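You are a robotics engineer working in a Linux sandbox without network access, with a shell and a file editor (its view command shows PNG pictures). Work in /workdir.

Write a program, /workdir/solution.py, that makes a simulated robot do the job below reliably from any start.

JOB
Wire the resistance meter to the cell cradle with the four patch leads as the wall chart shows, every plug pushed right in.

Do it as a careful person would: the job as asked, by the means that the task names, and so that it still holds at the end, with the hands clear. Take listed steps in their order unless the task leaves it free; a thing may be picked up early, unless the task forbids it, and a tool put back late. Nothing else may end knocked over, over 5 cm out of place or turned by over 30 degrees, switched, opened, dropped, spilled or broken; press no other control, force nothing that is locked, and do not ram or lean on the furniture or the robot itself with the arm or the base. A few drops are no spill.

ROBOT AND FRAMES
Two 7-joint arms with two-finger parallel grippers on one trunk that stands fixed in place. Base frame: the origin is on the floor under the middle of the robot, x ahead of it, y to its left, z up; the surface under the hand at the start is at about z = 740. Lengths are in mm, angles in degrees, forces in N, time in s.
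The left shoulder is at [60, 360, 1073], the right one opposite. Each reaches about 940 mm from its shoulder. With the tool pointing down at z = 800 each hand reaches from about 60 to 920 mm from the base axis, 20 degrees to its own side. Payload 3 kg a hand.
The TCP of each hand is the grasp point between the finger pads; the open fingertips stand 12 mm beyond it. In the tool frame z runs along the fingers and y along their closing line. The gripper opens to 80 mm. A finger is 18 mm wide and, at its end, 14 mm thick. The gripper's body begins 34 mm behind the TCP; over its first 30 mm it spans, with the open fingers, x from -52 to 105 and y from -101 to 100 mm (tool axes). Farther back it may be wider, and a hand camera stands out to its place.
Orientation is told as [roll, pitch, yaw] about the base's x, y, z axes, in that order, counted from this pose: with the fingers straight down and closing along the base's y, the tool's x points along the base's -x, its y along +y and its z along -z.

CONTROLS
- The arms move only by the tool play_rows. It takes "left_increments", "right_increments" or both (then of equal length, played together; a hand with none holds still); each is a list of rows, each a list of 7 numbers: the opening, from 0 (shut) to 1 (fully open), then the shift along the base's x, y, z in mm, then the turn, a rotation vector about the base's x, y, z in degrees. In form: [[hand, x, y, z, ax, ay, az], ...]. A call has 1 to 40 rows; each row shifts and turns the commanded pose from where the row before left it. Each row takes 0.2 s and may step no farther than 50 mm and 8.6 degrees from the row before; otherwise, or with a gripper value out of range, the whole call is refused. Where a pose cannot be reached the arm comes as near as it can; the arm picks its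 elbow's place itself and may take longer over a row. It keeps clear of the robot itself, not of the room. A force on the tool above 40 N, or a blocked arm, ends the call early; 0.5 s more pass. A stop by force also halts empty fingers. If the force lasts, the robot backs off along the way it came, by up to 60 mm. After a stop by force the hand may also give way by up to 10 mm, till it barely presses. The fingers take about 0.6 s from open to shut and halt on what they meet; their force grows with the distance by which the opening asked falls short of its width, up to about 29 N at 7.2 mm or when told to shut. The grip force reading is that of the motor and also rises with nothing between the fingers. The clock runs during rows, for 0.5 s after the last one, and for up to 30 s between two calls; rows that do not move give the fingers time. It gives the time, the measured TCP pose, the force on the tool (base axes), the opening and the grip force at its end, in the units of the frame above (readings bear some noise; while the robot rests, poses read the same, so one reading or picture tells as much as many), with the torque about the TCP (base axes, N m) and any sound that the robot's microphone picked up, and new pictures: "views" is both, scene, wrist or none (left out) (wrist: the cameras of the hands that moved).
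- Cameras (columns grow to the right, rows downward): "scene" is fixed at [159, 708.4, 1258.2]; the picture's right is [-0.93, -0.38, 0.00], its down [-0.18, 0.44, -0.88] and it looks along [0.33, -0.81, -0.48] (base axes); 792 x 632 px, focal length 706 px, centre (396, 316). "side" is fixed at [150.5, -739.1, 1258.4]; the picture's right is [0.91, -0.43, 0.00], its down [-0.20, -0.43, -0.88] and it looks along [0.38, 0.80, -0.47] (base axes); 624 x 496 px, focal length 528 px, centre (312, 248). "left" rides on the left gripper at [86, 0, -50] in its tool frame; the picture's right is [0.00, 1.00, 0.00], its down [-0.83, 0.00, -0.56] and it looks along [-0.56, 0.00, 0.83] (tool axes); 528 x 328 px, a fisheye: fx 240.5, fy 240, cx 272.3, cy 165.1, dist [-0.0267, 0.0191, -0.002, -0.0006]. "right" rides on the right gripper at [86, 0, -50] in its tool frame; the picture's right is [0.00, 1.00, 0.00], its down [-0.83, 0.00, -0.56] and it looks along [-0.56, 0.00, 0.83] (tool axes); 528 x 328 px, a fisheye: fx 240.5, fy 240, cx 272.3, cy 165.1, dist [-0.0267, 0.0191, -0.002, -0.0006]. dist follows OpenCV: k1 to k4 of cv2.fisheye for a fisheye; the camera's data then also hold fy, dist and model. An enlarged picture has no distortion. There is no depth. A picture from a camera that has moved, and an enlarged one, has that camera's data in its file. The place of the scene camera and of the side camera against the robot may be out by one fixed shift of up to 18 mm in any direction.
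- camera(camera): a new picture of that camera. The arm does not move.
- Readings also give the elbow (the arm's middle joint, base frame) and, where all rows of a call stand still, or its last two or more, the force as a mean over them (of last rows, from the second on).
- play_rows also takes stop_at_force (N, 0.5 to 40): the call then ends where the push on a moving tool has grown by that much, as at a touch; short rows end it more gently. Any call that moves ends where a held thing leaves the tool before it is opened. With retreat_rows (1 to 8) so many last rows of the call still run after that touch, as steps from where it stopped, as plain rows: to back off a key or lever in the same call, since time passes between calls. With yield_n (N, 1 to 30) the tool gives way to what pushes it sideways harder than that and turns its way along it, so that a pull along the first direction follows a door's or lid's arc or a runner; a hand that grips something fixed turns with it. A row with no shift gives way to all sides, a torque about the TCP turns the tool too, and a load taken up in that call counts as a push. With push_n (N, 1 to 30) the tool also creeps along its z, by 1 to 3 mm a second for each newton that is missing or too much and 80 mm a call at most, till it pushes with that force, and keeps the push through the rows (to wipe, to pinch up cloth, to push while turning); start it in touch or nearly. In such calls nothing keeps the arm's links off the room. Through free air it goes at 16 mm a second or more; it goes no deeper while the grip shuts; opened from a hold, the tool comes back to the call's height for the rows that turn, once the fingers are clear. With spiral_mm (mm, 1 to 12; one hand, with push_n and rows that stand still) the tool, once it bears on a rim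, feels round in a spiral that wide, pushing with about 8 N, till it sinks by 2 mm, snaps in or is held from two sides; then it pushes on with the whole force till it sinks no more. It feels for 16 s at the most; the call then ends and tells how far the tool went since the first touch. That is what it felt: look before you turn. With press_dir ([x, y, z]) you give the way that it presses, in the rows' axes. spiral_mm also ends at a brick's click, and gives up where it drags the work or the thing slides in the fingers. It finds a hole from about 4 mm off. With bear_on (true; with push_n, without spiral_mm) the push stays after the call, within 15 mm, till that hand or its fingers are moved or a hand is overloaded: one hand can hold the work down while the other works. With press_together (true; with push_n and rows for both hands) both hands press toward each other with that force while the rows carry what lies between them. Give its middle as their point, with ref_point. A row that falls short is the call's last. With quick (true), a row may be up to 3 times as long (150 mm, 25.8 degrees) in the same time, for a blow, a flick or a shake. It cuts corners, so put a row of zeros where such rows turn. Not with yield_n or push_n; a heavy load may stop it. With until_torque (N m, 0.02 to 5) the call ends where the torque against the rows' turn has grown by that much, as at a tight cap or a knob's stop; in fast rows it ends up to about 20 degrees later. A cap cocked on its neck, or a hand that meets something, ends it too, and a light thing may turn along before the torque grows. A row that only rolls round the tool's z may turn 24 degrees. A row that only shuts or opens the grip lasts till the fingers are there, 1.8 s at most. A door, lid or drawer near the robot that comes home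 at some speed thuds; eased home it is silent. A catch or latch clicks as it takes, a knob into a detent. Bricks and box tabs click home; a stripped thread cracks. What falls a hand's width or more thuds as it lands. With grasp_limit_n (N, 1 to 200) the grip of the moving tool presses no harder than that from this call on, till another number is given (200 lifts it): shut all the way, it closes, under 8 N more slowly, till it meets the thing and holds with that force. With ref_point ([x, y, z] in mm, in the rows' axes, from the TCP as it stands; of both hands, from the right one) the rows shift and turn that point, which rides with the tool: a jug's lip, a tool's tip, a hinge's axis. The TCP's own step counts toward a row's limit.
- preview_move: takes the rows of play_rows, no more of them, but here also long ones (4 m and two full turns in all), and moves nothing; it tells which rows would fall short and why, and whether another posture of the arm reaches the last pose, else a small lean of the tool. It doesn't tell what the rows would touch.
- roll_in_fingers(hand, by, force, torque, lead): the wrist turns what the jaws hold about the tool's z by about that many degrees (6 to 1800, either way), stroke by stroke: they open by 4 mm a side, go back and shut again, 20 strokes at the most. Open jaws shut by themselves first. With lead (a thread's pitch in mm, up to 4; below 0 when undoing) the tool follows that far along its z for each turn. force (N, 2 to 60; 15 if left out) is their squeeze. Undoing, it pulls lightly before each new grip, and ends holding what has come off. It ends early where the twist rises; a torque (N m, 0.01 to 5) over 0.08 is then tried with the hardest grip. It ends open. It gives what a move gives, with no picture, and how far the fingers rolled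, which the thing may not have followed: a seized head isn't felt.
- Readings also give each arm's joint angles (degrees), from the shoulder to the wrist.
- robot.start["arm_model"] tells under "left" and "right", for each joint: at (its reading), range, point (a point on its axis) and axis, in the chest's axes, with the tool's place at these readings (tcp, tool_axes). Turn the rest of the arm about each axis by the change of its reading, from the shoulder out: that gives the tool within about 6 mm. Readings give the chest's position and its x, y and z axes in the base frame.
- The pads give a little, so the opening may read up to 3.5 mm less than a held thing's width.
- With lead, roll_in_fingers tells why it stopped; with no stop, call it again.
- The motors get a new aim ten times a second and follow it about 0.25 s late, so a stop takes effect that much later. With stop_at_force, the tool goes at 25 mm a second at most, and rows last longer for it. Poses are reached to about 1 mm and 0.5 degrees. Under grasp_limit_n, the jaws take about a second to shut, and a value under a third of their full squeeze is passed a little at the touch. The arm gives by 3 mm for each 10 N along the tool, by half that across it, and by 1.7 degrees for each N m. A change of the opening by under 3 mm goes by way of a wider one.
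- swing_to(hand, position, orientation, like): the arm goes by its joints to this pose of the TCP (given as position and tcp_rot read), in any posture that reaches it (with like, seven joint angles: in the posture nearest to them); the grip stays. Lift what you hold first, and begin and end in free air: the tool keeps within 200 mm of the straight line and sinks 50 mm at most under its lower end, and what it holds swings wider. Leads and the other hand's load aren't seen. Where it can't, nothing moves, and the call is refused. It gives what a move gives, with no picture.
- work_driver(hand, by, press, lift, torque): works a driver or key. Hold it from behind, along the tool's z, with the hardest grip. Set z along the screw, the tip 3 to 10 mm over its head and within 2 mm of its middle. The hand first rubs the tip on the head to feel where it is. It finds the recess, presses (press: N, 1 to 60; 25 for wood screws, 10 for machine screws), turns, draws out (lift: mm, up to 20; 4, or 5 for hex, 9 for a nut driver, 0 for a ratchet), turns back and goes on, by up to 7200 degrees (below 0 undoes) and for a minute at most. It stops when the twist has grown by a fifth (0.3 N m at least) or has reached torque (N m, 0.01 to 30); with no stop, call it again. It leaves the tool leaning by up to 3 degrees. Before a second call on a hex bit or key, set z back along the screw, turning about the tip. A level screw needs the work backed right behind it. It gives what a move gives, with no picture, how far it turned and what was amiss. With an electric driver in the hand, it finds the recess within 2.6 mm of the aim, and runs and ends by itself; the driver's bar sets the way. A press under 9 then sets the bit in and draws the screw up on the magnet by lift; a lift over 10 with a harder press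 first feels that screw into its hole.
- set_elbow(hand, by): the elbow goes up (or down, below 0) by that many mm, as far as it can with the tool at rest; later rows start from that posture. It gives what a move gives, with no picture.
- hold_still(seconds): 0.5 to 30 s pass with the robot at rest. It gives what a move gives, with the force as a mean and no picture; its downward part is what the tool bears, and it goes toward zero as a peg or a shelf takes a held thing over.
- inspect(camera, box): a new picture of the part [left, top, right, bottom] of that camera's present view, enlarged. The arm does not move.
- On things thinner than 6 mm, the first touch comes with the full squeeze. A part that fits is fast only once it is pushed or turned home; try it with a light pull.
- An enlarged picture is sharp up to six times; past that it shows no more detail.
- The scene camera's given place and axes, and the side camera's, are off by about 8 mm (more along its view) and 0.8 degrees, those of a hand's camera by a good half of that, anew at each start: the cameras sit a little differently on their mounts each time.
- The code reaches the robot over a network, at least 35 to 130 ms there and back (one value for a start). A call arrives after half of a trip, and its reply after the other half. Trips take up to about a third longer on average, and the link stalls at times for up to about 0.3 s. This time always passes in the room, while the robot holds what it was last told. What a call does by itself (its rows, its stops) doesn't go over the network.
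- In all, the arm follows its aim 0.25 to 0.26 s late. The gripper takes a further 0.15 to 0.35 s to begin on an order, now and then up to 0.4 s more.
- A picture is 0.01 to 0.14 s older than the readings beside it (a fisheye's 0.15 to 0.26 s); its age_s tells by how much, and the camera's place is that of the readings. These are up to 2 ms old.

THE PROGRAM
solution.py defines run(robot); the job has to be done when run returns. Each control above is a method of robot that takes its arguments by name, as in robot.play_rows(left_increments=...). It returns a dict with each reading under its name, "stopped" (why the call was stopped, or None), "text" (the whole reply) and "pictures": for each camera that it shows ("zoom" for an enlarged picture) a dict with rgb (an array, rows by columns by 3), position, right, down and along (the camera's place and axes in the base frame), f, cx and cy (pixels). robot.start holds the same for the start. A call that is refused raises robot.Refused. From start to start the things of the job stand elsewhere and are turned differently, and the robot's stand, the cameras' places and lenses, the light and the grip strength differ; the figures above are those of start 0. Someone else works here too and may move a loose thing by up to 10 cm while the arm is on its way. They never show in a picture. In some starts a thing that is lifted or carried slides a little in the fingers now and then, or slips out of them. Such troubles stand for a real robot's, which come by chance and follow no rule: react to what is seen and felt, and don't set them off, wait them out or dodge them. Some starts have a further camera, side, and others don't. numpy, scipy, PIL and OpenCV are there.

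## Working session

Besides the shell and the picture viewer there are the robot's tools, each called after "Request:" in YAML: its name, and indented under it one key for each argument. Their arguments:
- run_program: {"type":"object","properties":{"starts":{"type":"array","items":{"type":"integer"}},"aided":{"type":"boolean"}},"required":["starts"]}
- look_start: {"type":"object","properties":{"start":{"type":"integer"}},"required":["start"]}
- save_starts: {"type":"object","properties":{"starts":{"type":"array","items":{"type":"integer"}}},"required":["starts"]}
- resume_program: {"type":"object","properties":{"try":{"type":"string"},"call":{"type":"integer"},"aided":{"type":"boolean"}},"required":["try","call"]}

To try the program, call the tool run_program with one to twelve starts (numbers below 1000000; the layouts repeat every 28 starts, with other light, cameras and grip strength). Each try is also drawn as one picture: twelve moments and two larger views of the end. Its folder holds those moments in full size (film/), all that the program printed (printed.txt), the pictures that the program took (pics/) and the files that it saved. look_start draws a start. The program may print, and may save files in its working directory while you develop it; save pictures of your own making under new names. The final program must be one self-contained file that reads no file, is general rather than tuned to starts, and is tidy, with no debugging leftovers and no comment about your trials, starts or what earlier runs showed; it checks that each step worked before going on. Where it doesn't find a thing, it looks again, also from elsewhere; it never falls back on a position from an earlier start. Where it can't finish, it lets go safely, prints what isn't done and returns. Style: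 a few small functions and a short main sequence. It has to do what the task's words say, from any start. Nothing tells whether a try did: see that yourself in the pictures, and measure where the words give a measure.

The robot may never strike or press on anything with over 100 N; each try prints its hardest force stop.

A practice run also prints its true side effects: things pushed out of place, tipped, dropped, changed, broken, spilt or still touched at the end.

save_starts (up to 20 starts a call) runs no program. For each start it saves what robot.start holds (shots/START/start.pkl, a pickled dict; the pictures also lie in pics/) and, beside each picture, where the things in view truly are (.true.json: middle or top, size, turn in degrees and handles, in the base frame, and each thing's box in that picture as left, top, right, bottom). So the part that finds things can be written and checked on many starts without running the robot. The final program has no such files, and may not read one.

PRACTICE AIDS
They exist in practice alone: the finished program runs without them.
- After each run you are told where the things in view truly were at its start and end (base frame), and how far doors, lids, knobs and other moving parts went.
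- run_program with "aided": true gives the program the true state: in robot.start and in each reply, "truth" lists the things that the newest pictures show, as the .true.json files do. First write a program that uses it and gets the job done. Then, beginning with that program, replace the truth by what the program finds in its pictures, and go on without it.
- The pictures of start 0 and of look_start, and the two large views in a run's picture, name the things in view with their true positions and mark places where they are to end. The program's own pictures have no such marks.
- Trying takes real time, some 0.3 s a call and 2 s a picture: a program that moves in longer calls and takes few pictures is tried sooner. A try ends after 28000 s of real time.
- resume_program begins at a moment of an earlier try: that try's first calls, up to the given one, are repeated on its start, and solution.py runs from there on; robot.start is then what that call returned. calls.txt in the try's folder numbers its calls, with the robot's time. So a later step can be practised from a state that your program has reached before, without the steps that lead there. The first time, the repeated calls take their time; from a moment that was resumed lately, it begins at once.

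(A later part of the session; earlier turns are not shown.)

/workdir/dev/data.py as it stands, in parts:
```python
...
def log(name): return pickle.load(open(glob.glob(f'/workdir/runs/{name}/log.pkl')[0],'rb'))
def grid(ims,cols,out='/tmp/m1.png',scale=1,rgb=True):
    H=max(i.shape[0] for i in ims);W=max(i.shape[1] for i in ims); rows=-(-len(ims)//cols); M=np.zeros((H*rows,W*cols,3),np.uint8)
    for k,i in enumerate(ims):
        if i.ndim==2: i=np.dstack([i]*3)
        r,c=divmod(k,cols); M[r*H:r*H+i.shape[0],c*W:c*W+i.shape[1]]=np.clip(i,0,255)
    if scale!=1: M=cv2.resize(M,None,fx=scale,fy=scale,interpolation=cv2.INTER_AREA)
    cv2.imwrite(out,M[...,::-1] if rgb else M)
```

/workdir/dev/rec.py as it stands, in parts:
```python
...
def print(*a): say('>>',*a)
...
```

```bash
cd /workdir/dev; cat p5_act.py
```

```text
# ------------------------------------------------------------------ acting

WIDE_BOX, FACE_BOX = (112, 10, 432, 230), (132, 0, 412, 170)
HOVER_BOX, HELD_BOX = (182, 100, 362, 280), (207, 165, 337, 295)
SURVEY_POSES = ((405, 200, 1000, 0, 20), (420, 290, 1030, 20, 24), (430, 150, 1060, 0, 26))
FACE_POSES = ((-135, 0, 845, 0, 34), (-105, -90, 830, 35, 45), (-110, 50, 830, -25, 25),
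              (-110, 54, 797, 0, 34), (-110, -54, 797, 0, 34))


class Job:
    """The two arms at the bench."""

    def __init__(self, robot):
        self.robot, self.bench = robot, Bench()
        self.arms = {hand: Arm(robot, hand) for hand in SIDE}

    def travel(self, arm, goal, **options):
        if not arm.move(*route(arm.aim, np.array(goal, float), self.bench), **options):
            raise Trouble(f"the {arm.name} hand did not get to {np.round(goal[:3])}")

    def make_way(self, arm):
        """Move the other arm well off to its own side."""
        other = self.arms[OTHER[arm.name]]
        goal = np.array([470, 470 * other.side, 930, 60 * other.side, 20], float)
        if np.linalg.norm(other.aim - goal) > 10:
            self.travel(other, goal)

    def overview(self, attempt=0):
        """Both hands look down on their halves of the table."""
        for arm in self.arms.values():
            goal = np.multiply(SURVEY_POSES[attempt % len(SURVEY_POSES)], [1, arm.side, 1, arm.side, 1])
            arm.opening = 80
            if np.linalg.norm(arm.aim - goal) > 10:
                known = all(box.middle is not None for box in self.bench.boxes.values())
                arm.move(*(route(arm.aim, goal, self.bench) if known else [goal]))
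        return [arm.look(WIDE_BOX) for arm in self.arms.values()]

    def face_pose(self, arm, pose):
        box = self.bench.boxes[arm.name]
        return np.r_[box.at(pose[0], arm.side * pose[1], pose[2]), box.heading + arm.side * pose[3], pose[4]]

    def find_boxes(self):
        """Place both boxes roughly, then exactly while calibrating the hand cameras on them."""
        meter, cradle = self.bench.boxes.values()
        for attempt in range(3):
            views = self.overview(attempt)
            if any(spot_cradle(view, cradle) for view in views[::-1]):
                break
        else:
            raise Trouble("the cell cradle is not to be seen")
        left = self.arms["left"]
        for leftward in (250, 150, 350):
            left.move([max(cradle.middle[0] - 130, 345), cradle.middle[1] + leftward, 900, 0, LEAN])
            if spot_meter(left.look(FACE_BOX), meter):
                break
        else:
            raise Trouble("the meter is not to be seen")
        for arm in self.arms.values():
            self.calibrate(arm)
        self.bench.learn_edges(*(View(view.picture, arm.mount) for view, arm in zip(views, self.arms.values())))

    def calibrate(self, arm):
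        box, sightings = self.bench.boxes[arm.name], []
        self.make_way(arm)
        for pose in 2 * FACE_POSES:
            arm.move(*route(arm.aim, self.face_pose(arm, pose), self.bench), rest=3)
            view = arm.look(FACE_BOX)
            pixels = find_sockets(view, box, SOCKET_PLACES)
            sightings += [] if pixels is None else [(view, pixels)]
            if len(sightings) == len(FACE_POSES):
                break
        if len(sightings) < 3 or fit_mount(arm, box, sightings) > 1.5:
            raise Trouble(f"the sockets of the {box.name} are not to be made out")

    def find_again(self, arm):
        """Look where a box's open sockets are now."""
        box, places = self.bench.boxes[arm.name], self.bench.open_sockets(arm.name)
        self.make_way(arm)
        for pose in FACE_POSES[:3]:
            self.travel(arm, self.face_pose(arm, pose))
            if find_sockets(arm.look(FACE_BOX), box, places) is not None:
                return
        raise Trouble(f"the sockets of the {box.name} are not to be made out")

    def touch_face(self, arm, box, leftward, height):
        """Set the shut fingertips against a box's face."""
        arm.opening = 0
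        self.travel(arm, np.r_[box.at(-45, leftward, height), box.heading, 45])
        arm.move(box.at(-22, leftward, height))
        if arm.move(box.at(-8, leftward, height), step=1.5, stop_at_force=3):
            raise Trouble(f"the {box.name} is not where it was")

    def back_cradle(self):
        """Slide the cradle back to the rail that the meter stands against."""
        (meter, cradle), arm = self.bench.boxes.values(), self.arms["right"]
        gap = (meter.middle - cradle.middle) @ towards(meter.heading)
        if gap < 2:
            return
        self.make_way(arm)
        self.touch_face(arm, cradle, 0, TABLE + 32)
        arm.shift((gap - 4) * towards(meter.heading), step=4, stop_at_force=28)
        arm.shift(7 * towards(meter.heading), step=1, stop_at_force=6)
        arm.shift(-40 * towards(meter.heading))
        cradle.middle, cradle.heading = cradle.middle + gap * towards(meter.heading), meter.heading
        self.find_again(arm)

    def close_on(self, arm, pose, gaps):
        """From above a lead, go down and close the fingers on it."""
        arm.opening = OPENING
        arm.move(pose + [0, 0, max(arm.aim[2] - pose[2] - 25, 22), 0, 0])
        arm.move(pose + [0, 0, 14, 0, 0], step=10, stop_at_force=8, rest=0)
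        arm.settle(pose + [0, 0, 14, 0, 0])
        arm.shift([0, 0, -14], step=2.5, stop_at_force=6)
        if arm.pose[2] > pose[2] + 3:
            raise Trouble("the fingers were stopped above the table")
        if not gaps[0] < arm.grip(0) < gaps[1]:
            raise Trouble(f"the fingers closed to {arm.read('finger_gap')} mm")

    def take_plug(self, arm, colour, plug):
        """Look at a plug from close above, and take it ready for plugging in."""
        grasp = plug_grasp(plug, arm.side)
        arm.opening = 60
        self.travel(arm, grasp + [0, 0, 55, 0, 0])
        near = [pose for pose in Sight([arm.look(HOVER_BOX)], self.bench).plugs(colour)
                if np.linalg.norm(pose[:2] - plug[:2]) < 10 and abs(wrap(pose[2] - plug[2])) < 15]
        if not near:
            raise Trouble(f"the {colour} plug is not where it was")
        self.close_on(arm, plug_grasp(near[0], arm.side), (8.5, 12.5))

    def take(self, hold):
        arm = self.arms[hold.hand]
        arm.opening = OPENING
        self.travel(arm, hold.pose + [0, 0, 50, 0, 0])
        self.close_on(arm, hold.pose, (0.6, 5) if hold.on_cable else (8.5, 12.5))
        return arm

    def put_down(self, arm, pose):
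        arm.move(pose + [0, 0, 15, 0, 0], step=15, rest=0)
        arm.move(pose + [0, 0, 1, 0, 0], step=4, stop_at_force=4)
        arm.grip(OPENING)
        arm.shift([0, 0, 45])

    def shift_plug(self, hold, way):
        """Lift a lead till its plug hangs clear, and lay it down elsewhere."""
        self.make_way(self.arms[hold.hand])
        arm = self.take(hold)
        arm.shift([0, 0, 35], step=15, rest=0)
        self.travel(arm, way[0], step=25, rest=2 + int(hold.length / 80))
        arm.move(*(off_shoulder(pose) for pose in way[:-1]), step=15, rest=0)
        self.put_down(arm, way[-1])

    def unhook(self, planner, hand):
        """Tip a box back against its rail and swing the cable out from behind its feet."""
        box, side, lead = self.bench.boxes[hand], SIDE[hand], planner.lead
        hold = next((hold for hold in planner.holds(hand) if hold.hand == hand and hold.length < 100), None)
        if hold is None:
            raise Trouble(f"there is no hold on the {lead.colour} lead beside the {box.name}")
        helper = self.arms[OTHER[hand]]
        self.make_way(self.arms[hand])
        arm = self.take(hold)
        self.touch_face(helper, box, -side * 65, box.top - 9)
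        touch, rise = helper.aim.copy(), box.top - 11 - TABLE
        arc = [touch + np.r_[(2 + rise * np.sin(a) + 100 * (1 - np.cos(a))) * towards(box.heading)
                             + (100 * np.sin(a) - rise * (1 - np.cos(a))) * UP, 0, 0] for a in np.radians([0, 4, 8])]
        try:
            helper.move(*arc, step=1.5, stop_at_force=32)
            self.probe()
            goal = np.r_[box.middle[0] - 180, hold.pose[1:]]
            outward = side * np.array([0, 60, 0, 0, 0])
            arm.move(hold.pose + [-20, 0, 12, 0, 0], goal + [60, 0, 70, 0, 0] + outward / 2, goal + [0, 0, 70, 0, 0] + outward,
                     step=5, stop_at_force=7)
            self.probe()
        finally:
            helper.move(*arc[::-1], touch, step=1.5, rest=0)
            helper.shift(-40 * towards(box.heading))
        self.make_way(arm)
        goal[1] = np.clip(goal[1], self.bench.right + 70, self.bench.left - 70)
        self.travel(arm, goal + [0, 0, 70, 0, 0])
        self.put_down(arm, goal)

    def probe(self):
        self.robot.camera(camera="scene")

    def held_plug(self, arm, colour):
        """The barrel's front and the plug's axis, as the hand camera shows them."""
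        view = arm.look(HELD_BOX)
        pose = arm.pose
        guess = np.r_[pose[:3] + GRIP_BACK * towards(pose[3]) - 9.7 * UP, pose[3], 0]
        plug, _, misfit = fit_plug(view, guess, 1.0, np.array([5, 5, 5, 5, 10, 0.001]))
        print(colour, np.round(plug - guess, 1), round(misfit, 2))
        return plug

    def plug_in(self, hand, colour, plug):
        arm, box, place = self.arms[hand], self.bench.boxes[hand], self.bench.socket(hand, colour)
        self.make_way(arm)
        self.take_plug(arm, colour, plug)
        arm.shift([0, 0, 35], step=15, rest=0)
        self.travel(arm, np.r_[box.at(-110, place, SOCKET_HEIGHT + 10), box.heading, LEAN], step=30, rest=3)
        view = arm.look(FACE_BOX)
        if any(find_socket(view, box, other) is None for other in self.bench.open_sockets(hand)):
            raise Trouble(f"the {box.name} is not where it was")
        socket = view.on_level(find_socket(view, box, place), SOCKET_HEIGHT)
        if arm.read("finger_gap") < 8.5:
            raise Trouble(f"the {colour} plug slipped out of the fingers")
        held = self.held_plug(arm, colour)
        heading, lean = arm.pose[3] + wrap(box.heading - held[3]), arm.pose[4] - held[4]
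        seated = socket - tool_axes(heading, lean) @ arm.axes.T @ (held[:3] - arm.pose[:3])
        inward = towards(box.heading)
        for aside, up in ((0, 0), (0, 2.5), (0, -2.5), (2.5, 0), (-2.5, 0)):
            ready = seated - (PIN_LENGTH + 4) * inward + aside * towards(box.heading + 90) + up * UP
            arm.settle(np.r_[ready, heading, lean])
            arm.shift(10 * inward, step=1.5, stop_at_force=5, rest=0)
            if (seated - arm.pose[:3]) @ inward < PIN_LENGTH - 2.5:
                break
            arm.shift(-8 * inward, rest=0)
        else:
            raise Trouble(f"the {colour} plug does not enter its socket")
        arm.shift(((seated - arm.aim[:3]) @ inward + 5) * inward, step=1.2, stop_at_force=15, rest=0)
        short = (seated - arm.pose[:3]) @ inward
        print(hand, colour, "short", round(short, 1), "snap" in arm.reply["text"], (aside, up))
        arm.grip(OPENING)
        arm.shift(-25 * inward + 40 * UP, step=20)
        self.bench.plugged.add((hand, colour))

    def let_go(self):
        """Lay down whatever a hand still holds, and lift the hands off the table."""
        for arm in self.arms.values():
            if arm.opening == 0 and arm.read("finger_gap") > 0.6 and arm.aim[2] > TABLE + 25:
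                place = np.clip(arm.aim[:2], [self.bench.front + 50, self.bench.right + 70],
                                [self.bench.boxes[arm.name].middle[0] - 130, self.bench.left - 70])
                pose = grasp_pose(place, *arm.aim[3:])
                arm.move(*route(arm.aim, pose + [0, 0, 45, 0, 0], self.bench), step=20)
                self.put_down(arm, pose)
            elif arm.aim[2] < TABLE + 45:
                arm.grip(max(arm.opening, OPENING))
                arm.shift([0, 0, 45])

    def survey(self):
        """The leads as they lie now; looks from elsewhere if a plug is not to be seen."""
        for attempt in range(3):
            sight = Sight(self.overview(attempt), self.bench)
            leads = [sight.lead(colour) for colour in WIRING]
            if all(leads):
                break
        return [lead for lead in leads if lead]

    def work(self, leads):
        """Do the next thing that the leads need."""
        planners = [Planner(self.bench, lead, leads) for lead in leads if lead.plugs]
        planners.sort(key=lambda planner: len(planner.lead.plugs))
        for planner in planners:
            for hand, box in self.bench.boxes.items():
                if hooked_side(planner.lead, box):
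                    return self.unhook(planner, hand)
        for patient in (True, False):
            for planner in planners:
                lead = planner.lead
                ends = sorted(lead.plugs, key=planner.plug_room)
                blocked = [end for end in ends if not planner.plug_room(end)]
                crowded = [end for end in ends if planner.crowded(end)]
                if not blocked and not crowded:
                    return self.plug_in(ends[0], lead.colour, lead.plugs[ends[0]])
                for end in blocked if patient else crowded:
                    plan = planner.shifting(end)
                    if plan:
                        return self.shift_plug(*plan)
        raise Trouble("no lead can be taken")


def run(robot):
    job = Job(robot)
    job.find_boxes()
    job.back_cradle()
    for _ in range(24):
        if len(job.bench.plugged) == 2 * len(WIRING):
            break
        try:
            job.work(job.survey())
        except Trouble as trouble:
            print(trouble)
            job.let_go()
    job.overview()
```

Request:
run_program:
  starts: [0,2]
  aided: true

```text
start 0: the program ran to its end; ended at 1035 s after 632 calls; force stops 0; side effects: kw red lead a on the floor; kw red lead b on the floor; picture: runs/011_start0/film.png
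truly, at the start (base frame, mm): red patch lead middle [390.0, 22.0, 742.0]; red banana plug middle [343.0, 276.0, 746.0], turned 10.0 degrees; red banana plug middle [433.0, -234.0, 746.0], turned 10.0 degrees; yellow patch lead middle [340.0, -73.0, 742.0]; yellow banana plug middle [325.0, 185.0, 746.0], turned 3.0 degrees; yellow banana plug middle [351.0, -332.0, 746.0], turned 3.0 degrees; blue patch lead middle [477.0, 42.0, 744.0]; blue banana plug middle [466.0, 298.0, 746.0], turned 2.0 degrees; blue banana plug middle [470.0, -216.0, 746.0], turned -1.0 degrees; black patch lead middle [456.0, -55.0, 742.0]; black banana plug middle [458.0, 199.0, 746.0], turned -3.0 degrees; black banana plug middle [440.0, -311.0, 746.0], turned -8.0 degrees; resistance meter middle [585.0, 70.0, 797.0], turned -90.0 degrees; cell cradle middle [585.0, -180.0, 795.0], turned -90.0 degrees; blue relay middle [563.0, -443.0, 773.0], turned -90.0 degrees; blue relay middle [513.0, -443.0, 773.0], turned -90.0 degrees
truly, at the end (base frame, mm): red patch lead middle [374.0, 338.0, 4.0]; red banana plug middle [294.0, 460.0, 6.0], turned -23.0 degrees; red banana plug middle [333.0, 394.0, 6.0], turned 88.0 degrees; yellow patch lead middle [400.0, -58.0, 761.0]; yellow banana plug middle [524.0, 88.0, 785.0], turned -89.0 degrees; yellow banana plug middle [517.0, -197.0, 784.0], turned -98.0 degrees; blue patch lead middle [393.0, -51.0, 763.0]; blue banana plug middle [524.0, 52.0, 785.0], turned -90.0 degrees; blue banana plug middle [524.0, -162.0, 785.0], turned -90.0 degrees; black patch lead middle [435.0, 96.0, 744.0]; black banana plug middle [371.0, 300.0, 746.0], turned 38.0 degrees; black banana plug middle [359.0, -129.0, 746.0], turned -177.0 degrees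; cell cradle middle [585.0, -180.0, 795.0], turned -90.0 degrees; resistance meter middle [585.0, 70.0, 797.0], turned -90.0 degrees; orange blade fuse middle [433.0, -443.0, 765.0], turned -90.0 degrees; red blade fuse middle [470.0, -443.0, 765.0], turned -90.0 degrees

start 2: the program crashed; ended at 78 s after 48 calls; force stops 1, the hardest at 40 N; side effects: none; picture: runs/011_start2/film.png
truly, at the start (base frame, mm): red patch lead middle [354.0, 74.0, 742.0]; red banana plug middle [304.0, 327.0, 746.0], turned -1.0 degrees; red banana plug middle [380.0, -178.0, 746.0], turned -14.0 degrees; yellow patch lead middle [294.0, -15.0, 742.0]; yellow banana plug middle [296.0, 243.0, 746.0], turned 0.0 degrees; yellow banana plug middle [289.0, -275.0, 746.0], turned -1.0 degrees; blue patch lead middle [431.0, -47.0, 742.0]; blue banana plug middle [443.0, 212.0, 746.0], turned -3.0 degrees; blue banana plug middle [415.0, -306.0, 746.0], turned -3.0 degrees; black patch lead middle [335.0, 63.0, 744.0]; black banana plug middle [378.0, 316.0, 746.0], turned -5.0 degrees; black banana plug middle [265.0, -186.0, 746.0], turned 163.0 degrees; cell cradle middle [516.0, -117.0, 795.0], turned -90.0 degrees; resistance meter middle [535.0, 120.0, 797.0], turned -90.0 degrees; blue relay middle [513.0, -393.0, 773.0], turned -90.0 degrees; blue relay middle [463.0, -393.0, 773.0], turned -90.0 degrees
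truly, at the end (base frame, mm): red patch lead middle [354.0, 74.0, 742.0]; red banana plug middle [304.0, 327.0, 746.0], turned -1.0 degrees; red banana plug middle [380.0, -178.0, 746.0], turned -14.0 degrees; yellow patch lead middle [294.0, -15.0, 742.0]; yellow banana plug middle [296.0, 243.0, 746.0], turned 0.0 degrees; yellow banana plug middle [289.0, -275.0, 746.0], turned -1.0 degrees; blue patch lead middle [431.0, -47.0, 742.0]; blue banana plug middle [443.0, 212.0, 746.0], turned -3.0 degrees; blue banana plug middle [415.0, -306.0, 746.0], turned -3.0 degrees; black patch lead middle [335.0, 63.0, 744.0]; black banana plug middle [378.0, 316.0, 746.0], turned -5.0 degrees; black banana plug middle [265.0, -186.0, 746.0], turned 163.0 degrees; cell cradle middle [521.0, -117.0, 795.0], turned -90.0 degrees; orange blade fuse middle [383.0, -393.0, 765.0], turned -90.0 degrees; red blade fuse middle [420.0, -393.0, 765.0], turned -90.0 degrees; blue relay middle [463.0, -393.0, 773.0], turned -90.0 degrees
Traceback (most recent call last):
  File "solution.py", line 1063, in run
    try: _run(r)
         ~~~~^^^
  File "solution.py", line 1000, in run
    job.back_cradle()
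    ~~~~~~~~~~~~~~~^^
  File "solution.py", line 1056, in wrapped
    self.robot.job=self; say(f'== #{self.robot.n}',name,*map(_fmt,a)); return f(self,*a,**k)
                                                                              ~^^^^^^^^^^^^^
  File "solution.py", line 832, in back_cradle
    self.find_again(arm)
    ~~~~~~~~~~~~~~~^^^^^
  File "solution.py", line 810, in find_again
    raise Trouble(f"the sockets of the {box.name} are not to be made out")
<run_path>.Trouble: the sockets of the cradle are not to be made out
```

```bash
cd /workdir/runs; ls; ls 011_start0 011_start2; cut -c1-170 011_start2/log.txt | tail -25; grep -E '^(==|>>)' 011_start0/log.txt
```

```text
002_start8
003_start0
004_start0
005_start0
006_start0
007_start14
007_start17
008_start17
008_start8
009_start0
010_start29
010_start34
010_start35
010_start36
010_start40
010_start45
011_start0
011_start2
011_start0:
calls.txt
film
film.png
log.pkl
log.txt
pics
printed.txt
solution.py

011_start2:
calls.txt
film
film.png
log.pkl
log.txt
pics
printed.txt
solution.py
#41 t69 r [455.9,-116.5,772.7] h-0 l45 F[0,0,0] g0.2 q[6,26,27,143,-132,42,-25] back_cradle  STOP stopped in row 5 (right hand): the force on the to
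#42 t70 r [416.6,-116.5,770.7] h-0 l45 F[0,0,0] g0.2 q[8,24,29,148,-131,45,-22] back_cradle  
#43 t72 r [351.2,-116.4,842.2] h-0 l34 F[-1,1,0] g0.2 q[6,2,33,158,-109,23,-36] travel<find_again<back_cradle  
#44 pic right find_again<back_cradle
#45 t75 r [379.8,-24.4,830.5] h-35 l45 F[0,0,0] g0.2 q[21,24,38,136,-74,62,-28] travel<find_again<back_cradle  
#46 pic right find_again<back_cradle
#47 t78 r [373.7,-166.8,829.1] h25 l25 F[0,0,0] g0.2 q[-4,9,27,151,-145,5,-39] travel<find_again<back_cradle  
#48 pic right find_again<back_cradle
Traceback (most recent call last):
  File "solution.py", line 1063, in run
    try: _run(r)
         ~~~~^^^
  File "solution.py", line 1000, in run
    job.back_cradle()
    ~~~~~~~~~~~~~~~^^
  File "solution.py", line 1056, in wrapped
    self.robot.job=self; say(f'== #{self.robot.n}',name,*map(_fmt,a)); return f(self,*a,**k)
                                                                              ~^^^^^^^^^^^^^
  File "solution.py", line 832, in back_cradle
    self.find_again(arm)
    ~~~~~~~~~~~~~~~^^^^^
  File "solution.py", line 810, in find_again
    raise Trouble(f"the sockets of the {box.name} are not to be made out")
<run_path>.Trouble: the sockets of the cradle are not to be made out

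== #0 find_boxes
== #36 back_cradle
== #40 shift_plug hold(left,[466, 296, 755, 92, 15],s=527) [377, -105, 1260, 90, 15]..[377, 316, 755, 90, 15]
== #62 plug_in right blue [356, -157, -132]
>> blue [ 0.9 -1.1 -3.3 -0.1 -7.9] 0.38
>> the blue plug does not enter its socket
== #100 let_go
== #109 shift_plug hold(left,[460, 197, 754, 94, -8],s=13) [437, 302, 802, 90, -8]..[437, 302, 754, 90, -8]
== #130 shift_plug hold(left,[433, 305, 755, 92, 15],s=527) [377, -120, 1260, 90, 15]..[377, 301, 755, 90, 15]
== #149 plug_in right yellow [353, -346, -86]
>> yellow [ 0.4 -1.2 -1.9  0.2 -3.8] 0.32
>> the yellow plug does not enter its socket
== #194 let_go
== #203 plug_in left yellow [323, 197, 91]
>> the meter is not where it was
== #217 let_go
== #226 plug_in left yellow [425, 87, 2]
>> yellow [ 0.8 -1.2 -0.6 -0.5 -3.3] 0.31
>> the yellow plug does not enter its socket
== #268 let_go
== #277 plug_in left yellow [428, 86, 4]
>> yellow [-2.3 -1.3 -3.2 -0.8  0.2] 0.39
>> left yellow short 2.4 True (0, -2.5)
== #313 plug_in right yellow [425, -203, -10]
>> the cradle is not where it was
== #325 let_go
== #334 plug_in right yellow [427, -204, -3]
>> yellow [-3.1 -1.9 -2.7 -0.4  2.5] 0.17
>> right yellow short 9.1 False (0, 0)
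== #360 shift_plug hold(right,[406, -64, 753, -95, 15],s=129) [377, -60, 917, -90, 15]..[377, -25, 753, -90, 15]
== #381 shift_plug hold(left,[344, 275, 755, 100, 15],s=527) [377, -30, 1260, 90, 15]..[377, 391, 755, 90, 15]
== #410 shift_plug hold(right,[338, -161, 753, -8, 15],s=88) [331, -31, 876, -30, 15]..[331, -31, 753, -30, 15]
== #439 plug_in left blue [392, 249, 31]
>> blue [-1.  -0.4 -3.7  2.1 -1.6] 0.15
>> left blue short 2.0 True (0, -2.5)
== #483 shift_plug hold(right,[318, -79, 753, -12, 15],s=75) [332, -188, 863, -30, 15]..[332, -188, 753, -30, 15]
== #512 plug_in right blue [396, -218, 2]
>> blue [-0.8 -0.5 -2.3  2.  -2. ] 0.2
>> right blue short -0.7 True (0, 0)
>> no lead can be taken
== #544 let_go
>> no lead can be taken
== #556 let_go
>> no lead can be taken
== #568 let_go
>> no lead can be taken
== #580 let_go
>> no lead can be taken
== #592 let_go
>> no lead can be taken
== #604 let_go
>> no lead can be taken
== #616 let_go
>> no lead can be taken
== #628 let_go
```

View /workdir/runs/011_start0/film.png

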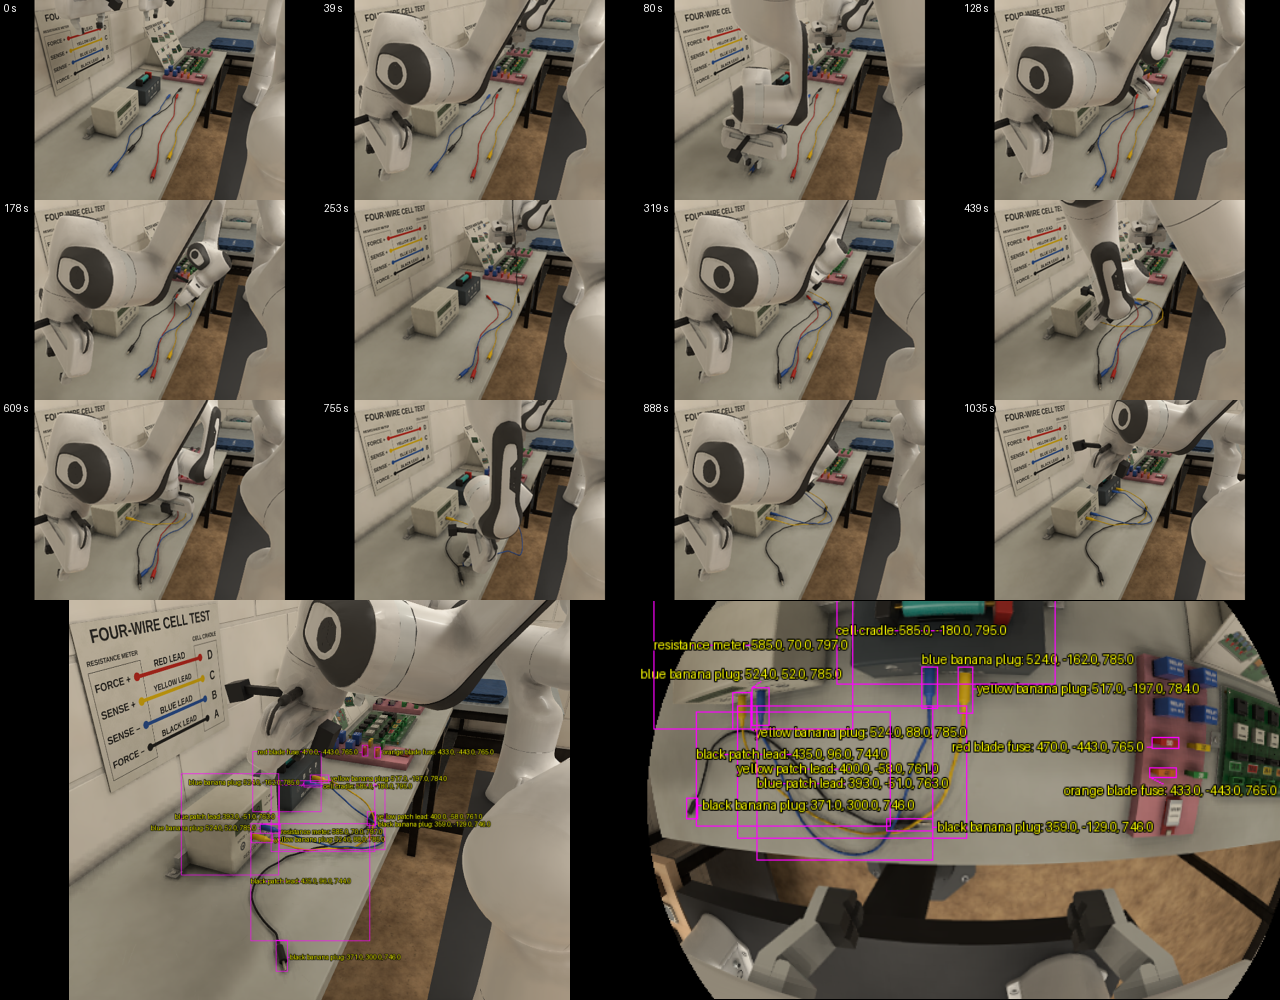

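```bash
cd /workdir/runs; cut -c1-200 011_start2/log.txt | sed -n 30,50p; echo; sed -n '/== #62 /,/== #109/p' 011_start0/log.txt | cut -c1-170 | sed 's/q\[[^]]*\]//'
```

```text
#29 t51 r [353.2,-168.7,797.7] h-0 l34 F[0,0,0] g80.3 q[-1,10,33,159,-128,29,-24] calibrate<find_boxes  
#30 pic right calibrate<find_boxes
#31 t54 r [351.5,-59.5,796.9] h-0 l34 F[0,0,0] g80.3 q[9,19,37,149,-108,36,-34] calibrate<find_boxes  
#32 pic right calibrate<find_boxes
#33 t56 r [327.1,-114.3,845.6] h-0 l34 F[0,0,0] g80.3 q[5,-1,38,161,-104,23,-36] calibrate<find_boxes  
#34 pic right calibrate<find_boxes
#35 t59 r [357.5,-24.9,831.0] h-35 l45 F[0,0,0] g80.3 q[18,24,43,138,-74,66,-26] calibrate<find_boxes  
#36 pic right calibrate<find_boxes
== #36 back_cradle
#37 t62 r [419.4,-119.9,773.1] h-0 l45 F[0,0,0] g0.2 q[7,24,29,149,-131,45,-22] travel<touch_face<back_cradle  
#38 t64 r [443.3,-118.0,773.2] h-0 l45 F[1,0,0] g0.2 q[6,25,28,145,-132,43,-24] touch_face<back_cradle  
#39 t66 r [451.4,-117.8,772.8] h-0 l45 F[-1,0,0] g0.2 q[6,26,28,144,-132,43,-24] touch_face<back_cradle  STOP stopped in row 9 (right hand): the force on the to
#40 t67 r [455.5,-116.6,772.5] h-0 l45 F[1,1,0] g0.2 q[6,26,27,144,-132,42,-25] back_cradle  STOP stopped in row 5 (right hand): the force on the to
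#41 t69 r [455.9,-116.5,772.7] h-0 l45 F[0,0,0] g0.2 q[6,26,27,143,-132,42,-25] back_cradle  STOP stopped in row 5 (right hand): the force on the to
#42 t70 r [416.6,-116.5,770.7] h-0 l45 F[0,0,0] g0.2 q[8,24,29,148,-131,45,-22] back_cradle  
#43 t72 r [351.2,-116.4,842.2] h-0 l34 F[-1,1,0] g0.2 q[6,2,33,158,-109,23,-36] travel<find_again<back_cradle  
#44 pic right find_again<back_cradle
#45 t75 r [379.8,-24.4,830.5] h-35 l45 F[0,0,0] g0.2 q[21,24,38,136,-74,62,-28] travel<find_again<back_cradle  
#46 pic right find_again<back_cradle
#47 t78 r [373.7,-166.8,829.1] h25 l25 F[0,0,0] g0.2 q[-4,9,27,151,-145,5,-39] travel<find_again<back_cradle  
#48 pic right find_again<back_cradle

== #62 plug_in right blue [356, -157, -132]
#63 t123 l [465.0,472.3,927.2] h60 l20 F[0,0,0] g80.1  travel<make_way<plug_in  
#64 t128 r [369.3,-143.5,811.1] h-131 l34 F[0,0,0] g59.8  travel<take_plug<plug_in  
#65 pic right take_plug<plug_in
#66 t130 r [370.9,-140.5,785.3] h-131 l34 F[0,0,-1] g21.0  close_on<take_plug<plug_in  
#67 t131 r [371.1,-140.2,769.5] h-131 l34 F[0,0,0] g21.0  close_on<take_plug<plug_in  
#68 t132 r [371.1,-140.3,769.5] h-131 l34 F[0,0,0] g21.0  settle<close_on<take_plug  
#69 t133 r [369.6,-139.5,769.6] h-131 l34 F[0,0,0] g21.0  settle<close_on<take_plug  
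#70 t135 r [367.8,-138.5,756.0] h-131 l34 F[0,0,0] g21.0  close_on<take_plug<plug_in  
#71 t136 r [367.8,-138.5,756.0] h-131 l34 F[0,0,0] g11.0  grip<close_on<take_plug  
#72 t138 r [368.1,-138.3,791.6] h-131 l34 F[0,1,1] g11.0  plug_in  
#73 t143 r [424.2,-161.5,793.9] h1 l34 F[0,0,0] g10.5  travel<plug_in  
#74 pic right plug_in
#75 pic right held_plug<plug_in
>> blue [ 0.9 -1.1 -3.3 -0.1 -7.9] 0.38
#76 t144 r [493.8,-159.5,795.7] h1 l42 F[1,0,0] g10.5  settle<plug_in  
#77 t146 r [492.5,-161.1,794.0] h1 l42 F[0,0,0] g10.5  settle<plug_in  
#78 t147 r [493.5,-160.5,794.9] h1 l42 F[0,0,0] g10.5  settle<plug_in  
#79 t148 r [493.1,-161.1,796.1] h1 l42 F[0,0,0] g10.5  settle<plug_in  
#80 t150 r [498.7,-161.0,795.3] h1 l42 F[-1,0,0] g10.5  plug_in  STOP stopped in row 7 (right hand): the force on the to
#81 t151 r [491.2,-161.7,796.1] h1 l42 F[0,1,0] g10.5  plug_in  
#82 t152 r [493.0,-160.7,797.9] h1 l42 F[0,0,0] g10.5  settle<plug_in  
#83 t154 r [498.4,-160.7,798.0] h1 l42 F[-1,-1,0] g10.5  plug_in  STOP stopped in row 7 (right hand): the force on the to
#84 t155 r [491.0,-160.5,798.3] h1 l42 F[0,0,0] g10.5  plug_in  
#85 t156 r [493.9,-160.4,793.3] h1 l42 F[0,0,0] g10.5  settle<plug_in  
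#86 t157 r [493.0,-160.7,792.3] h1 l42 F[0,0,0] g10.5  settle<plug_in  
#87 t159 r [498.6,-160.4,791.8] h1 l42 F[-1,0,0] g10.5  plug_in  STOP stopped in row 7 (right hand): the force on the to
#88 t160 r [491.2,-161.2,792.0] h1 l42 F[0,0,0] g10.5  plug_in  
#89 t161 r [492.9,-158.8,795.5] h1 l42 F[0,0,0] g10.5  settle<plug_in  
#90 t162 r [493.3,-157.6,795.3] h1 l42 F[0,0,0] g10.5  settle<plug_in  
#91 t164 r [492.5,-158.0,795.4] h1 l42 F[0,0,0] g10.5  settle<plug_in  
#92 t165 r [493.8,-158.6,795.4] h1 l42 F[0,0,0] g10.5  settle<plug_in  
#93 t167 r [498.6,-158.4,794.9] h1 l42 F[-1,1,0] g10.5  plug_in  STOP stopped in row 6 (right hand): the force on the to
#94 t168 r [490.2,-159.0,794.6] h1 l42 F[0,0,0] g10.5  plug_in  
#95 t169 r [492.6,-162.6,794.8] h1 l42 F[0,0,0] g10.5  settle<plug_in  
#96 t170 r [493.9,-163.1,795.6] h1 l42 F[0,0,0] g10.5  settle<plug_in  
#97 t171 r [493.1,-163.6,795.6] h1 l42 F[0,0,0] g10.5  settle<plug_in  
#98 t172 r [493.0,-163.6,794.5] h1 l42 F[0,0,0] g10.5  settle<plug_in  
#99 t174 r [498.5,-163.7,794.2] h1 l42 F[-1,0,0] g10.5  plug_in  STOP stopped in row 7 (right hand): the force on the to
#100 t175 r [490.0,-163.8,796.0] h1 l42 F[0,-1,0] g10.5  plug_in  
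>> the blue plug does not enter its socket
== #100 let_go
#101 t178 r [405.3,-163.6,801.8] h1 l42 F[0,0,0] g10.5  let_go  
#102 t178 r [403.5,-163.8,771.4] h1 l42 F[1,0,0] g10.5  put_down<let_go  
#103 t180 r [403.9,-163.8,757.3] h1 l42 F[0,0,1] g10.5  put_down<let_go  STOP stopped in row 6 (right hand): the force on the to
#104 t182 r [403.9,-163.8,757.3] h1 l42 F[0,0,0] g20.8  grip<put_down<let_go  
#105 t183 r [404.6,-163.7,802.2] h1 l42 F[0,0,1] g20.8  put_down<let_go  
#106 t186 l [400.2,201.3,999.0] h0 l20 F[0,0,0] g80.1  overview<survey  
#107 t189 r [405.0,-199.0,1000.5] h-0 l20 F[0,0,0] g79.8  overview<survey  
#108 pic left overview<survey
#109 pic right overview<survey
== #109 shift_plug hold(left,[460, 197, 754, 94, -8],s=13) [437, 302, 802, 90, -8]..[437, 302, 754, 90, -8]
```

```bash
cd /workdir/dev; cat data.py cal.py t6.py mont.py kin.py; ls ../runs/011_start0/pics | tr '\n' ' ' | cut -c1-1500
```

```text
import pickle,glob,numpy as np,cv2
def log(name): return pickle.load(open(glob.glob(f'/workdir/runs/{name}/log.pkl')[0],'rb'))
def grid(ims,cols,out='/tmp/m1.png',scale=1,rgb=True):
    H=max(i.shape[0] for i in ims);W=max(i.shape[1] for i in ims); rows=-(-len(ims)//cols); M=np.zeros((H*rows,W*cols,3),np.uint8)
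    for k,i in enumerate(ims):
        if i.ndim==2: i=np.dstack([i]*3)
        r,c=divmod(k,cols); M[r*H:r*H+i.shape[0],c*W:c*W+i.shape[1]]=np.clip(i,0,255)
    if scale!=1: M=cv2.resize(M,None,fx=scale,fy=scale,interpolation=cv2.INTER_AREA)
    cv2.imwrite(out,M[...,::-1] if rgb else M)
from data import *
import types
exec(open('p1_core.py').read()); exec(open('p2_box.py').read()); exec(open('p3_see.py').read())
np.set_printoptions(precision=2,suppress=True,linewidth=170)
def calibrated(name):
    L=log(name); B=Bench(); meter,cradle=B.boxes.values(); Z=np.zeros(6); M={}
    spot_cradle(View([i for i in L if i['cam']=='right'][0]['pic'],Z),cradle); c=[i for i in L if i['tag']=='cal']; spot_meter(View(c[0]['pic'],Z),meter)
    for h,b in(('left',meter),('right',cradle)):
        arm=types.SimpleNamespace(mount=Z); S=[]
        for i in c:
            if i['cam']!=h: continue
            v=View(i['pic'],Z); p=find_sockets(v,b,SOCKET_PLACES)
            if p is not None: S.append((v,p))
        if S: fit_mount(arm,b,S)
        M[h]=arm.mount
    return L,B,M
from cal import *
import time
def draw(V,B,leads,sc=1.5):
    X,Y=np.mgrid[B.boxes['left'].middle[0]+120:B.front-40:-sc,520:-500:-sc]; P=np.dstack([X,Y,X*0+743]); im=np.where((Y>0)[...,None],V[0].sample(P,whitened(V[0])),V[1].sample(P,whitened(V[1])))*190
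    im=np.clip(im,0,255).astype(np.uint8); px=lambda p:np.round(np.c_[(520-p[:,1])/sc,(X[0,0]-p[:,0])/sc]).astype(np.int32)
    for l in leads:
        if l is None: continue
        col=dict(black=(255,255,255),blue=(0,255,255),yellow=(0,120,0),red=(255,0,255))[l.colour]
        cv2.polylines(im,[px(l.cable)],False,col,1)
        for p in l.plugs.values(): cv2.arrowedLine(im,*map(tuple,px(np.array([on_plug(p,40),on_plug(p,-16)])).tolist()),col,1)
    for b in B.boxes.values(): cv2.polylines(im,[px(b.outline())],True,(0,255,0),1)
    return im
if __name__=='__main__':
  ims=[]
  for k in (29,34,35,36,40,45):
    L,B,M=calibrated(f'010_start{k}'); V=[View(i['pic'],M[i['cam']]) for i in L[:2]]; t=time.time(); B.learn_edges(*V); S=Sight(V,B)
    leads=[S.lead(c) for c in WIRING]; print(k,round(time.time()-t,1),[round(np.linalg.norm(np.diff(l.cable,axis=0),axis=1).sum()) for l in leads]); ims.append(draw(V,B,leads))
  grid(ims,2)
import sys,cv2,numpy as np
out=sys.argv[1]; cols=int(sys.argv[2]); fs=sys.argv[3:]
ims=[cv2.imread(f) for f in fs]
H=max(i.shape[0] for i in ims);W=max(i.shape[1] for i in ims)
rows=(len(ims)+cols-1)//cols
M=np.zeros((H*rows,W*cols,3),np.uint8)
for k,(i,f) in enumerate(zip(ims,fs)):
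    r,c=divmod(k,cols); i=i.copy(); cv2.putText(i,f.split('/')[-1][:-4],(3,14),0,.5,(0,255,0),1); M[r*H:r*H+i.shape[0],c*W:c*W+i.shape[1]]=i
cv2.imwrite(out,M)
import pickle,numpy as np
from scipy.spatial.transform import Rotation as Rot
from scipy.optimize import least_squares
S=pickle.load(open('/workdir/shots/0/start.pkl','rb')); M=S['arm_model']; CH=np.array(S['chest position'])
def axes(psi,th): return Rot.from_euler('yz',[th,psi-180],degrees=True).as_matrix()@np.diag([-1.,1,-1])
def fk(h,q):
    m=M[h]; R=np.eye(3); t=np.zeros(3); pts=[]
    for a,p,w,x in zip(m['at'],m['point'],m['axis'],q):
        p=np.array(p); pts.append(R@p+t+CH); r=Rot.from_rotvec(np.array(w)*np.radians(x-a)).as_matrix()
        t=R@(p-r@p)+t; R=R@r
    return R@np.array(m['tcp'])+t+CH, R@np.array(m['tool_axes']).T, np.array(pts)
def ik(h,pose,q0=None):
    lim=np.array(M[h]['range']); Rt=axes(*pose[3:])
    q0=np.array([10,5,20,145,-60,40,-40.]) if q0 is None else q0
    def f(q):
        p,R,_=fk(h,q); return np.r_[p-pose[:3],200*Rot.from_matrix(R@Rt.T).as_rotvec(),.01*(q[0]-5),.01*(q[2]-20)]
    r=least_squares(f,q0,bounds=(lim[:,0],lim[:,1])); return np.round(r.x).astype(int),round(float(np.linalg.norm(r.fun[:6])),1)
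if __name__=='__main__':
    for p in([420,170,1000,0,34],[400,200,1000,0,20],[400,200,1000,20,20],[420,200,1000,0,15],[345,170,850,0,34],[375,224,800,0,34],[375,224,795,0,34],[335,134,795,0,34],[335,250,860,-30,25],[365,80,830,35,45],[405,170,880,0,55],[280,312,756,90,34],[280,400,810,90,34],[280,400,850,90,34],[280,312,850,45,34],[340,300,810,45,34],[340,250,810,0,34],[350,80,900,0,45],[300,130,850,0,34],[280,330,756,90,0],[280,330,850,90,0],[450,330,850,-90,20]):
        print(p,*ik('left',np.array(p,float)))
000_left.json 000_left.png 000_right.json 000_right.png 000_scene.json 000_scene.png 000_side.json 000_side.png 005_zoom.json 005_zoom.png 006_zoom.json 006_zoom.png 008_zoom.json 008_zoom.png 012_zoom.json 012_zoom.png 014_zoom.json 014_zoom.png 017_zoom.json 017_zoom.png 019_zoom.json 019_zoom.png 021_zoom.json 021_zoom.png 024_zoom.json 024_zoom.png 026_zoom.json 026_zoom.png 030_zoom.json 030_zoom.png 033_zoom.json 033_zoom.png 035_zoom.json 035_zoom.png 038_zoom.json 038_zoom.png 040_zoom.json 040_zoom.png 042_zoom.json 042_zoom.png 045_zoom.json 045_zoom.png 049_zoom.json 049_zoom.png 050_zoom.json 050_zoom.png 078_zoom.json 078_zoom.png 079_zoom.json 079_zoom.png 083_zoom.json 083_zoom.png 094_zoom.json 094_zoom.png 095_zoom.json 095_zoom.png 133_zoom.json 133_zoom.png 134_zoom.json 134_zoom.png 157_zoom.json 157_zoom.png 158_zoom.json 158_zoom.png 179_zoom.json 179_zoom.png 180_zoom.json 180_zoom.png 184_zoom.json 184_zoom.png 196_zoom.json 196_zoom.png 197_zoom.json 197_zoom.png 238_zoom.json 238_zoom.png 239_zoom.json 239_zoom.png 242_zoom.json 242_zoom.png 254_zoom.json 254_zoom.png 263_zoom.json 263_zoom.png 264_zoom.json 264_zoom.png 267_zoom.json 267_zoom.png 277_zoom.json 277_zoom.png 278_zoom.json 278_zoom.png 317_zoom.json 317_zoom.png 318_zoom.json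 318_zoom.png 321_zoom.json 321_zoom.png 330_zoom.json 330_zoom.png 331_zoom.json 331_zoom.png 355_zoom.json 355_zoom.png 356_zoom.json 356_zoom.png 359_zoom.json 359_zoom.png 368_zoom.json 368_zoom.png 377_zoom.js
```

```bash
cd /workdir/dev; cat > u1.py <<'E'
from cal import *
import sys
L=log(sys.argv[1])
for i in L:
    if i['st'].startswith('held_plug'):
        h=i['cam']; p=np.array(i['last'][h+'_position']); r=i['last'][h+'_tcp_rot']
        T=[t for t in i['truth'] if 'plug' in t['name']]
        t=min(T,key=lambda t:np.linalg.norm(np.array(t['middle'])-p))
        print(i['n'],h,p,r,t['name'],np.array(t['middle'])-p,{k:v for k,v in t.items() if k not in('name','middle','box')}, i['state']['mounts'][h], i['state']['boxes'][h])
E
python3 u1.py 011_start0; grep -n "short\|not where" ../runs/011_start0/log.txt | head; sed -n '/== #277 /,/== #313/p' ../runs/011_start0/log.txt | cut -c1-150 | sed 's/q\[[^]]*\]//' | tail -24
```

```text
232:>> the meter is not where it was
330:>> left yellow short 2.4 True (0, -2.5)
350:>> the cradle is not where it was
383:>> right yellow short 9.1 False (0, 0)
504:>> left blue short 2.0 True (0, -2.5)
569:>> right blue short -0.7 True (0, 0)
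#292 t487 l [498.7,87.6,797.7] h1 l34 F[0,0,0] g10.9  settle<plug_in  
#293 t488 l [498.0,89.1,798.1] h1 l34 F[0,0,0] g10.9  settle<plug_in  
#294 t489 l [499.2,88.4,799.0] h1 l34 F[0,0,0] g10.9  settle<plug_in  
#295 t491 l [500.9,89.1,799.0] h1 l34 F[0,0,0] g10.9  plug_in  STOP stopped in row 5 (left hand): the force on the too
#296 t492 l [492.9,89.6,800.0] h1 l34 F[0,-1,0] g10.6  plug_in  
#297 t493 l [500.0,88.7,801.7] h1 l34 F[0,0,0] g10.6  settle<plug_in  
#298 t494 l [498.9,88.1,800.6] h1 l34 F[0,0,0] g10.6  settle<plug_in  
#299 t495 l [498.7,89.3,799.7] h1 l34 F[0,0,0] g10.6  settle<plug_in  
#300 t496 l [499.1,88.0,800.6] h1 l34 F[0,0,0] g10.6  settle<plug_in  
#301 t498 l [500.6,88.2,800.4] h1 l34 F[-1,0,0] g10.6  plug_in  STOP stopped in row 5 (left hand): the force on the too
#302 t499 l [493.8,89.4,800.5] h1 l34 F[0,0,-1] g10.6  plug_in  
#303 t500 l [499.9,89.0,794.9] h1 l34 F[0,0,0] g10.6  settle<plug_in  
#304 t501 l [499.0,88.7,796.3] h1 l34 F[0,0,0] g10.6  settle<plug_in  
#305 t502 l [498.9,88.7,795.2] h1 l34 F[0,0,0] g10.6  settle<plug_in  
#306 t504 l [507.1,88.2,795.4] h1 l34 F[-3,-1,0] g10.6  plug_in  
#307 t508 l [516.7,87.9,795.1] h1 l34 F[0,-1,-1] g10.6  plug_in ['heard: snap'] STOP stopped in row 14 (left hand): the fo
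>> left yellow short 2.4 True (0, -2.5)
#308 t509 l [517.0,87.9,795.7] h1 l34 F[0,0,0] g20.5  grip<plug_in  
#309 t511 l [491.8,88.0,835.0] h1 l34 F[0,0,0] g20.5  plug_in  
#310 t514 l [404.0,200.8,1000.4] h0 l20 F[0,0,0] g79.7  overview<survey  
#311 t517 r [404.7,-203.3,999.1] h0 l20 F[0,0,0] g79.9  overview<survey  
#312 pic left overview<survey
#313 pic right overview<survey
== #313 plug_in right yellow [425, -203, -10]Traceback (most recent call last):
  File "/workdir/dev/u1.py", line 8, in <module>
    t=min(T,key=lambda t:np.linalg.norm(np.array(t['middle'])-p))
  File "/workdir/dev/u1.py", line 8, in <lambda>
    t=min(T,key=lambda t:np.linalg.norm(np.array(t['middle'])-p))
                                                 ~^^^^^^^^^^
KeyError: 'middle'
```

```bash
cd /workdir/dev; python3 - <<'E'
from data import *
L=log('011_start2')
ims=[i['pic']['rgb'] for i in L if i['n'] in (44,46,48)]+[L[1]['pic']['rgb']]
grid(ims,2,scale=0.7)
print([i.shape for i in ims])
E
```

```text
[(528, 528, 3), (528, 528, 3), (528, 528, 3), (528, 528, 3)]
```

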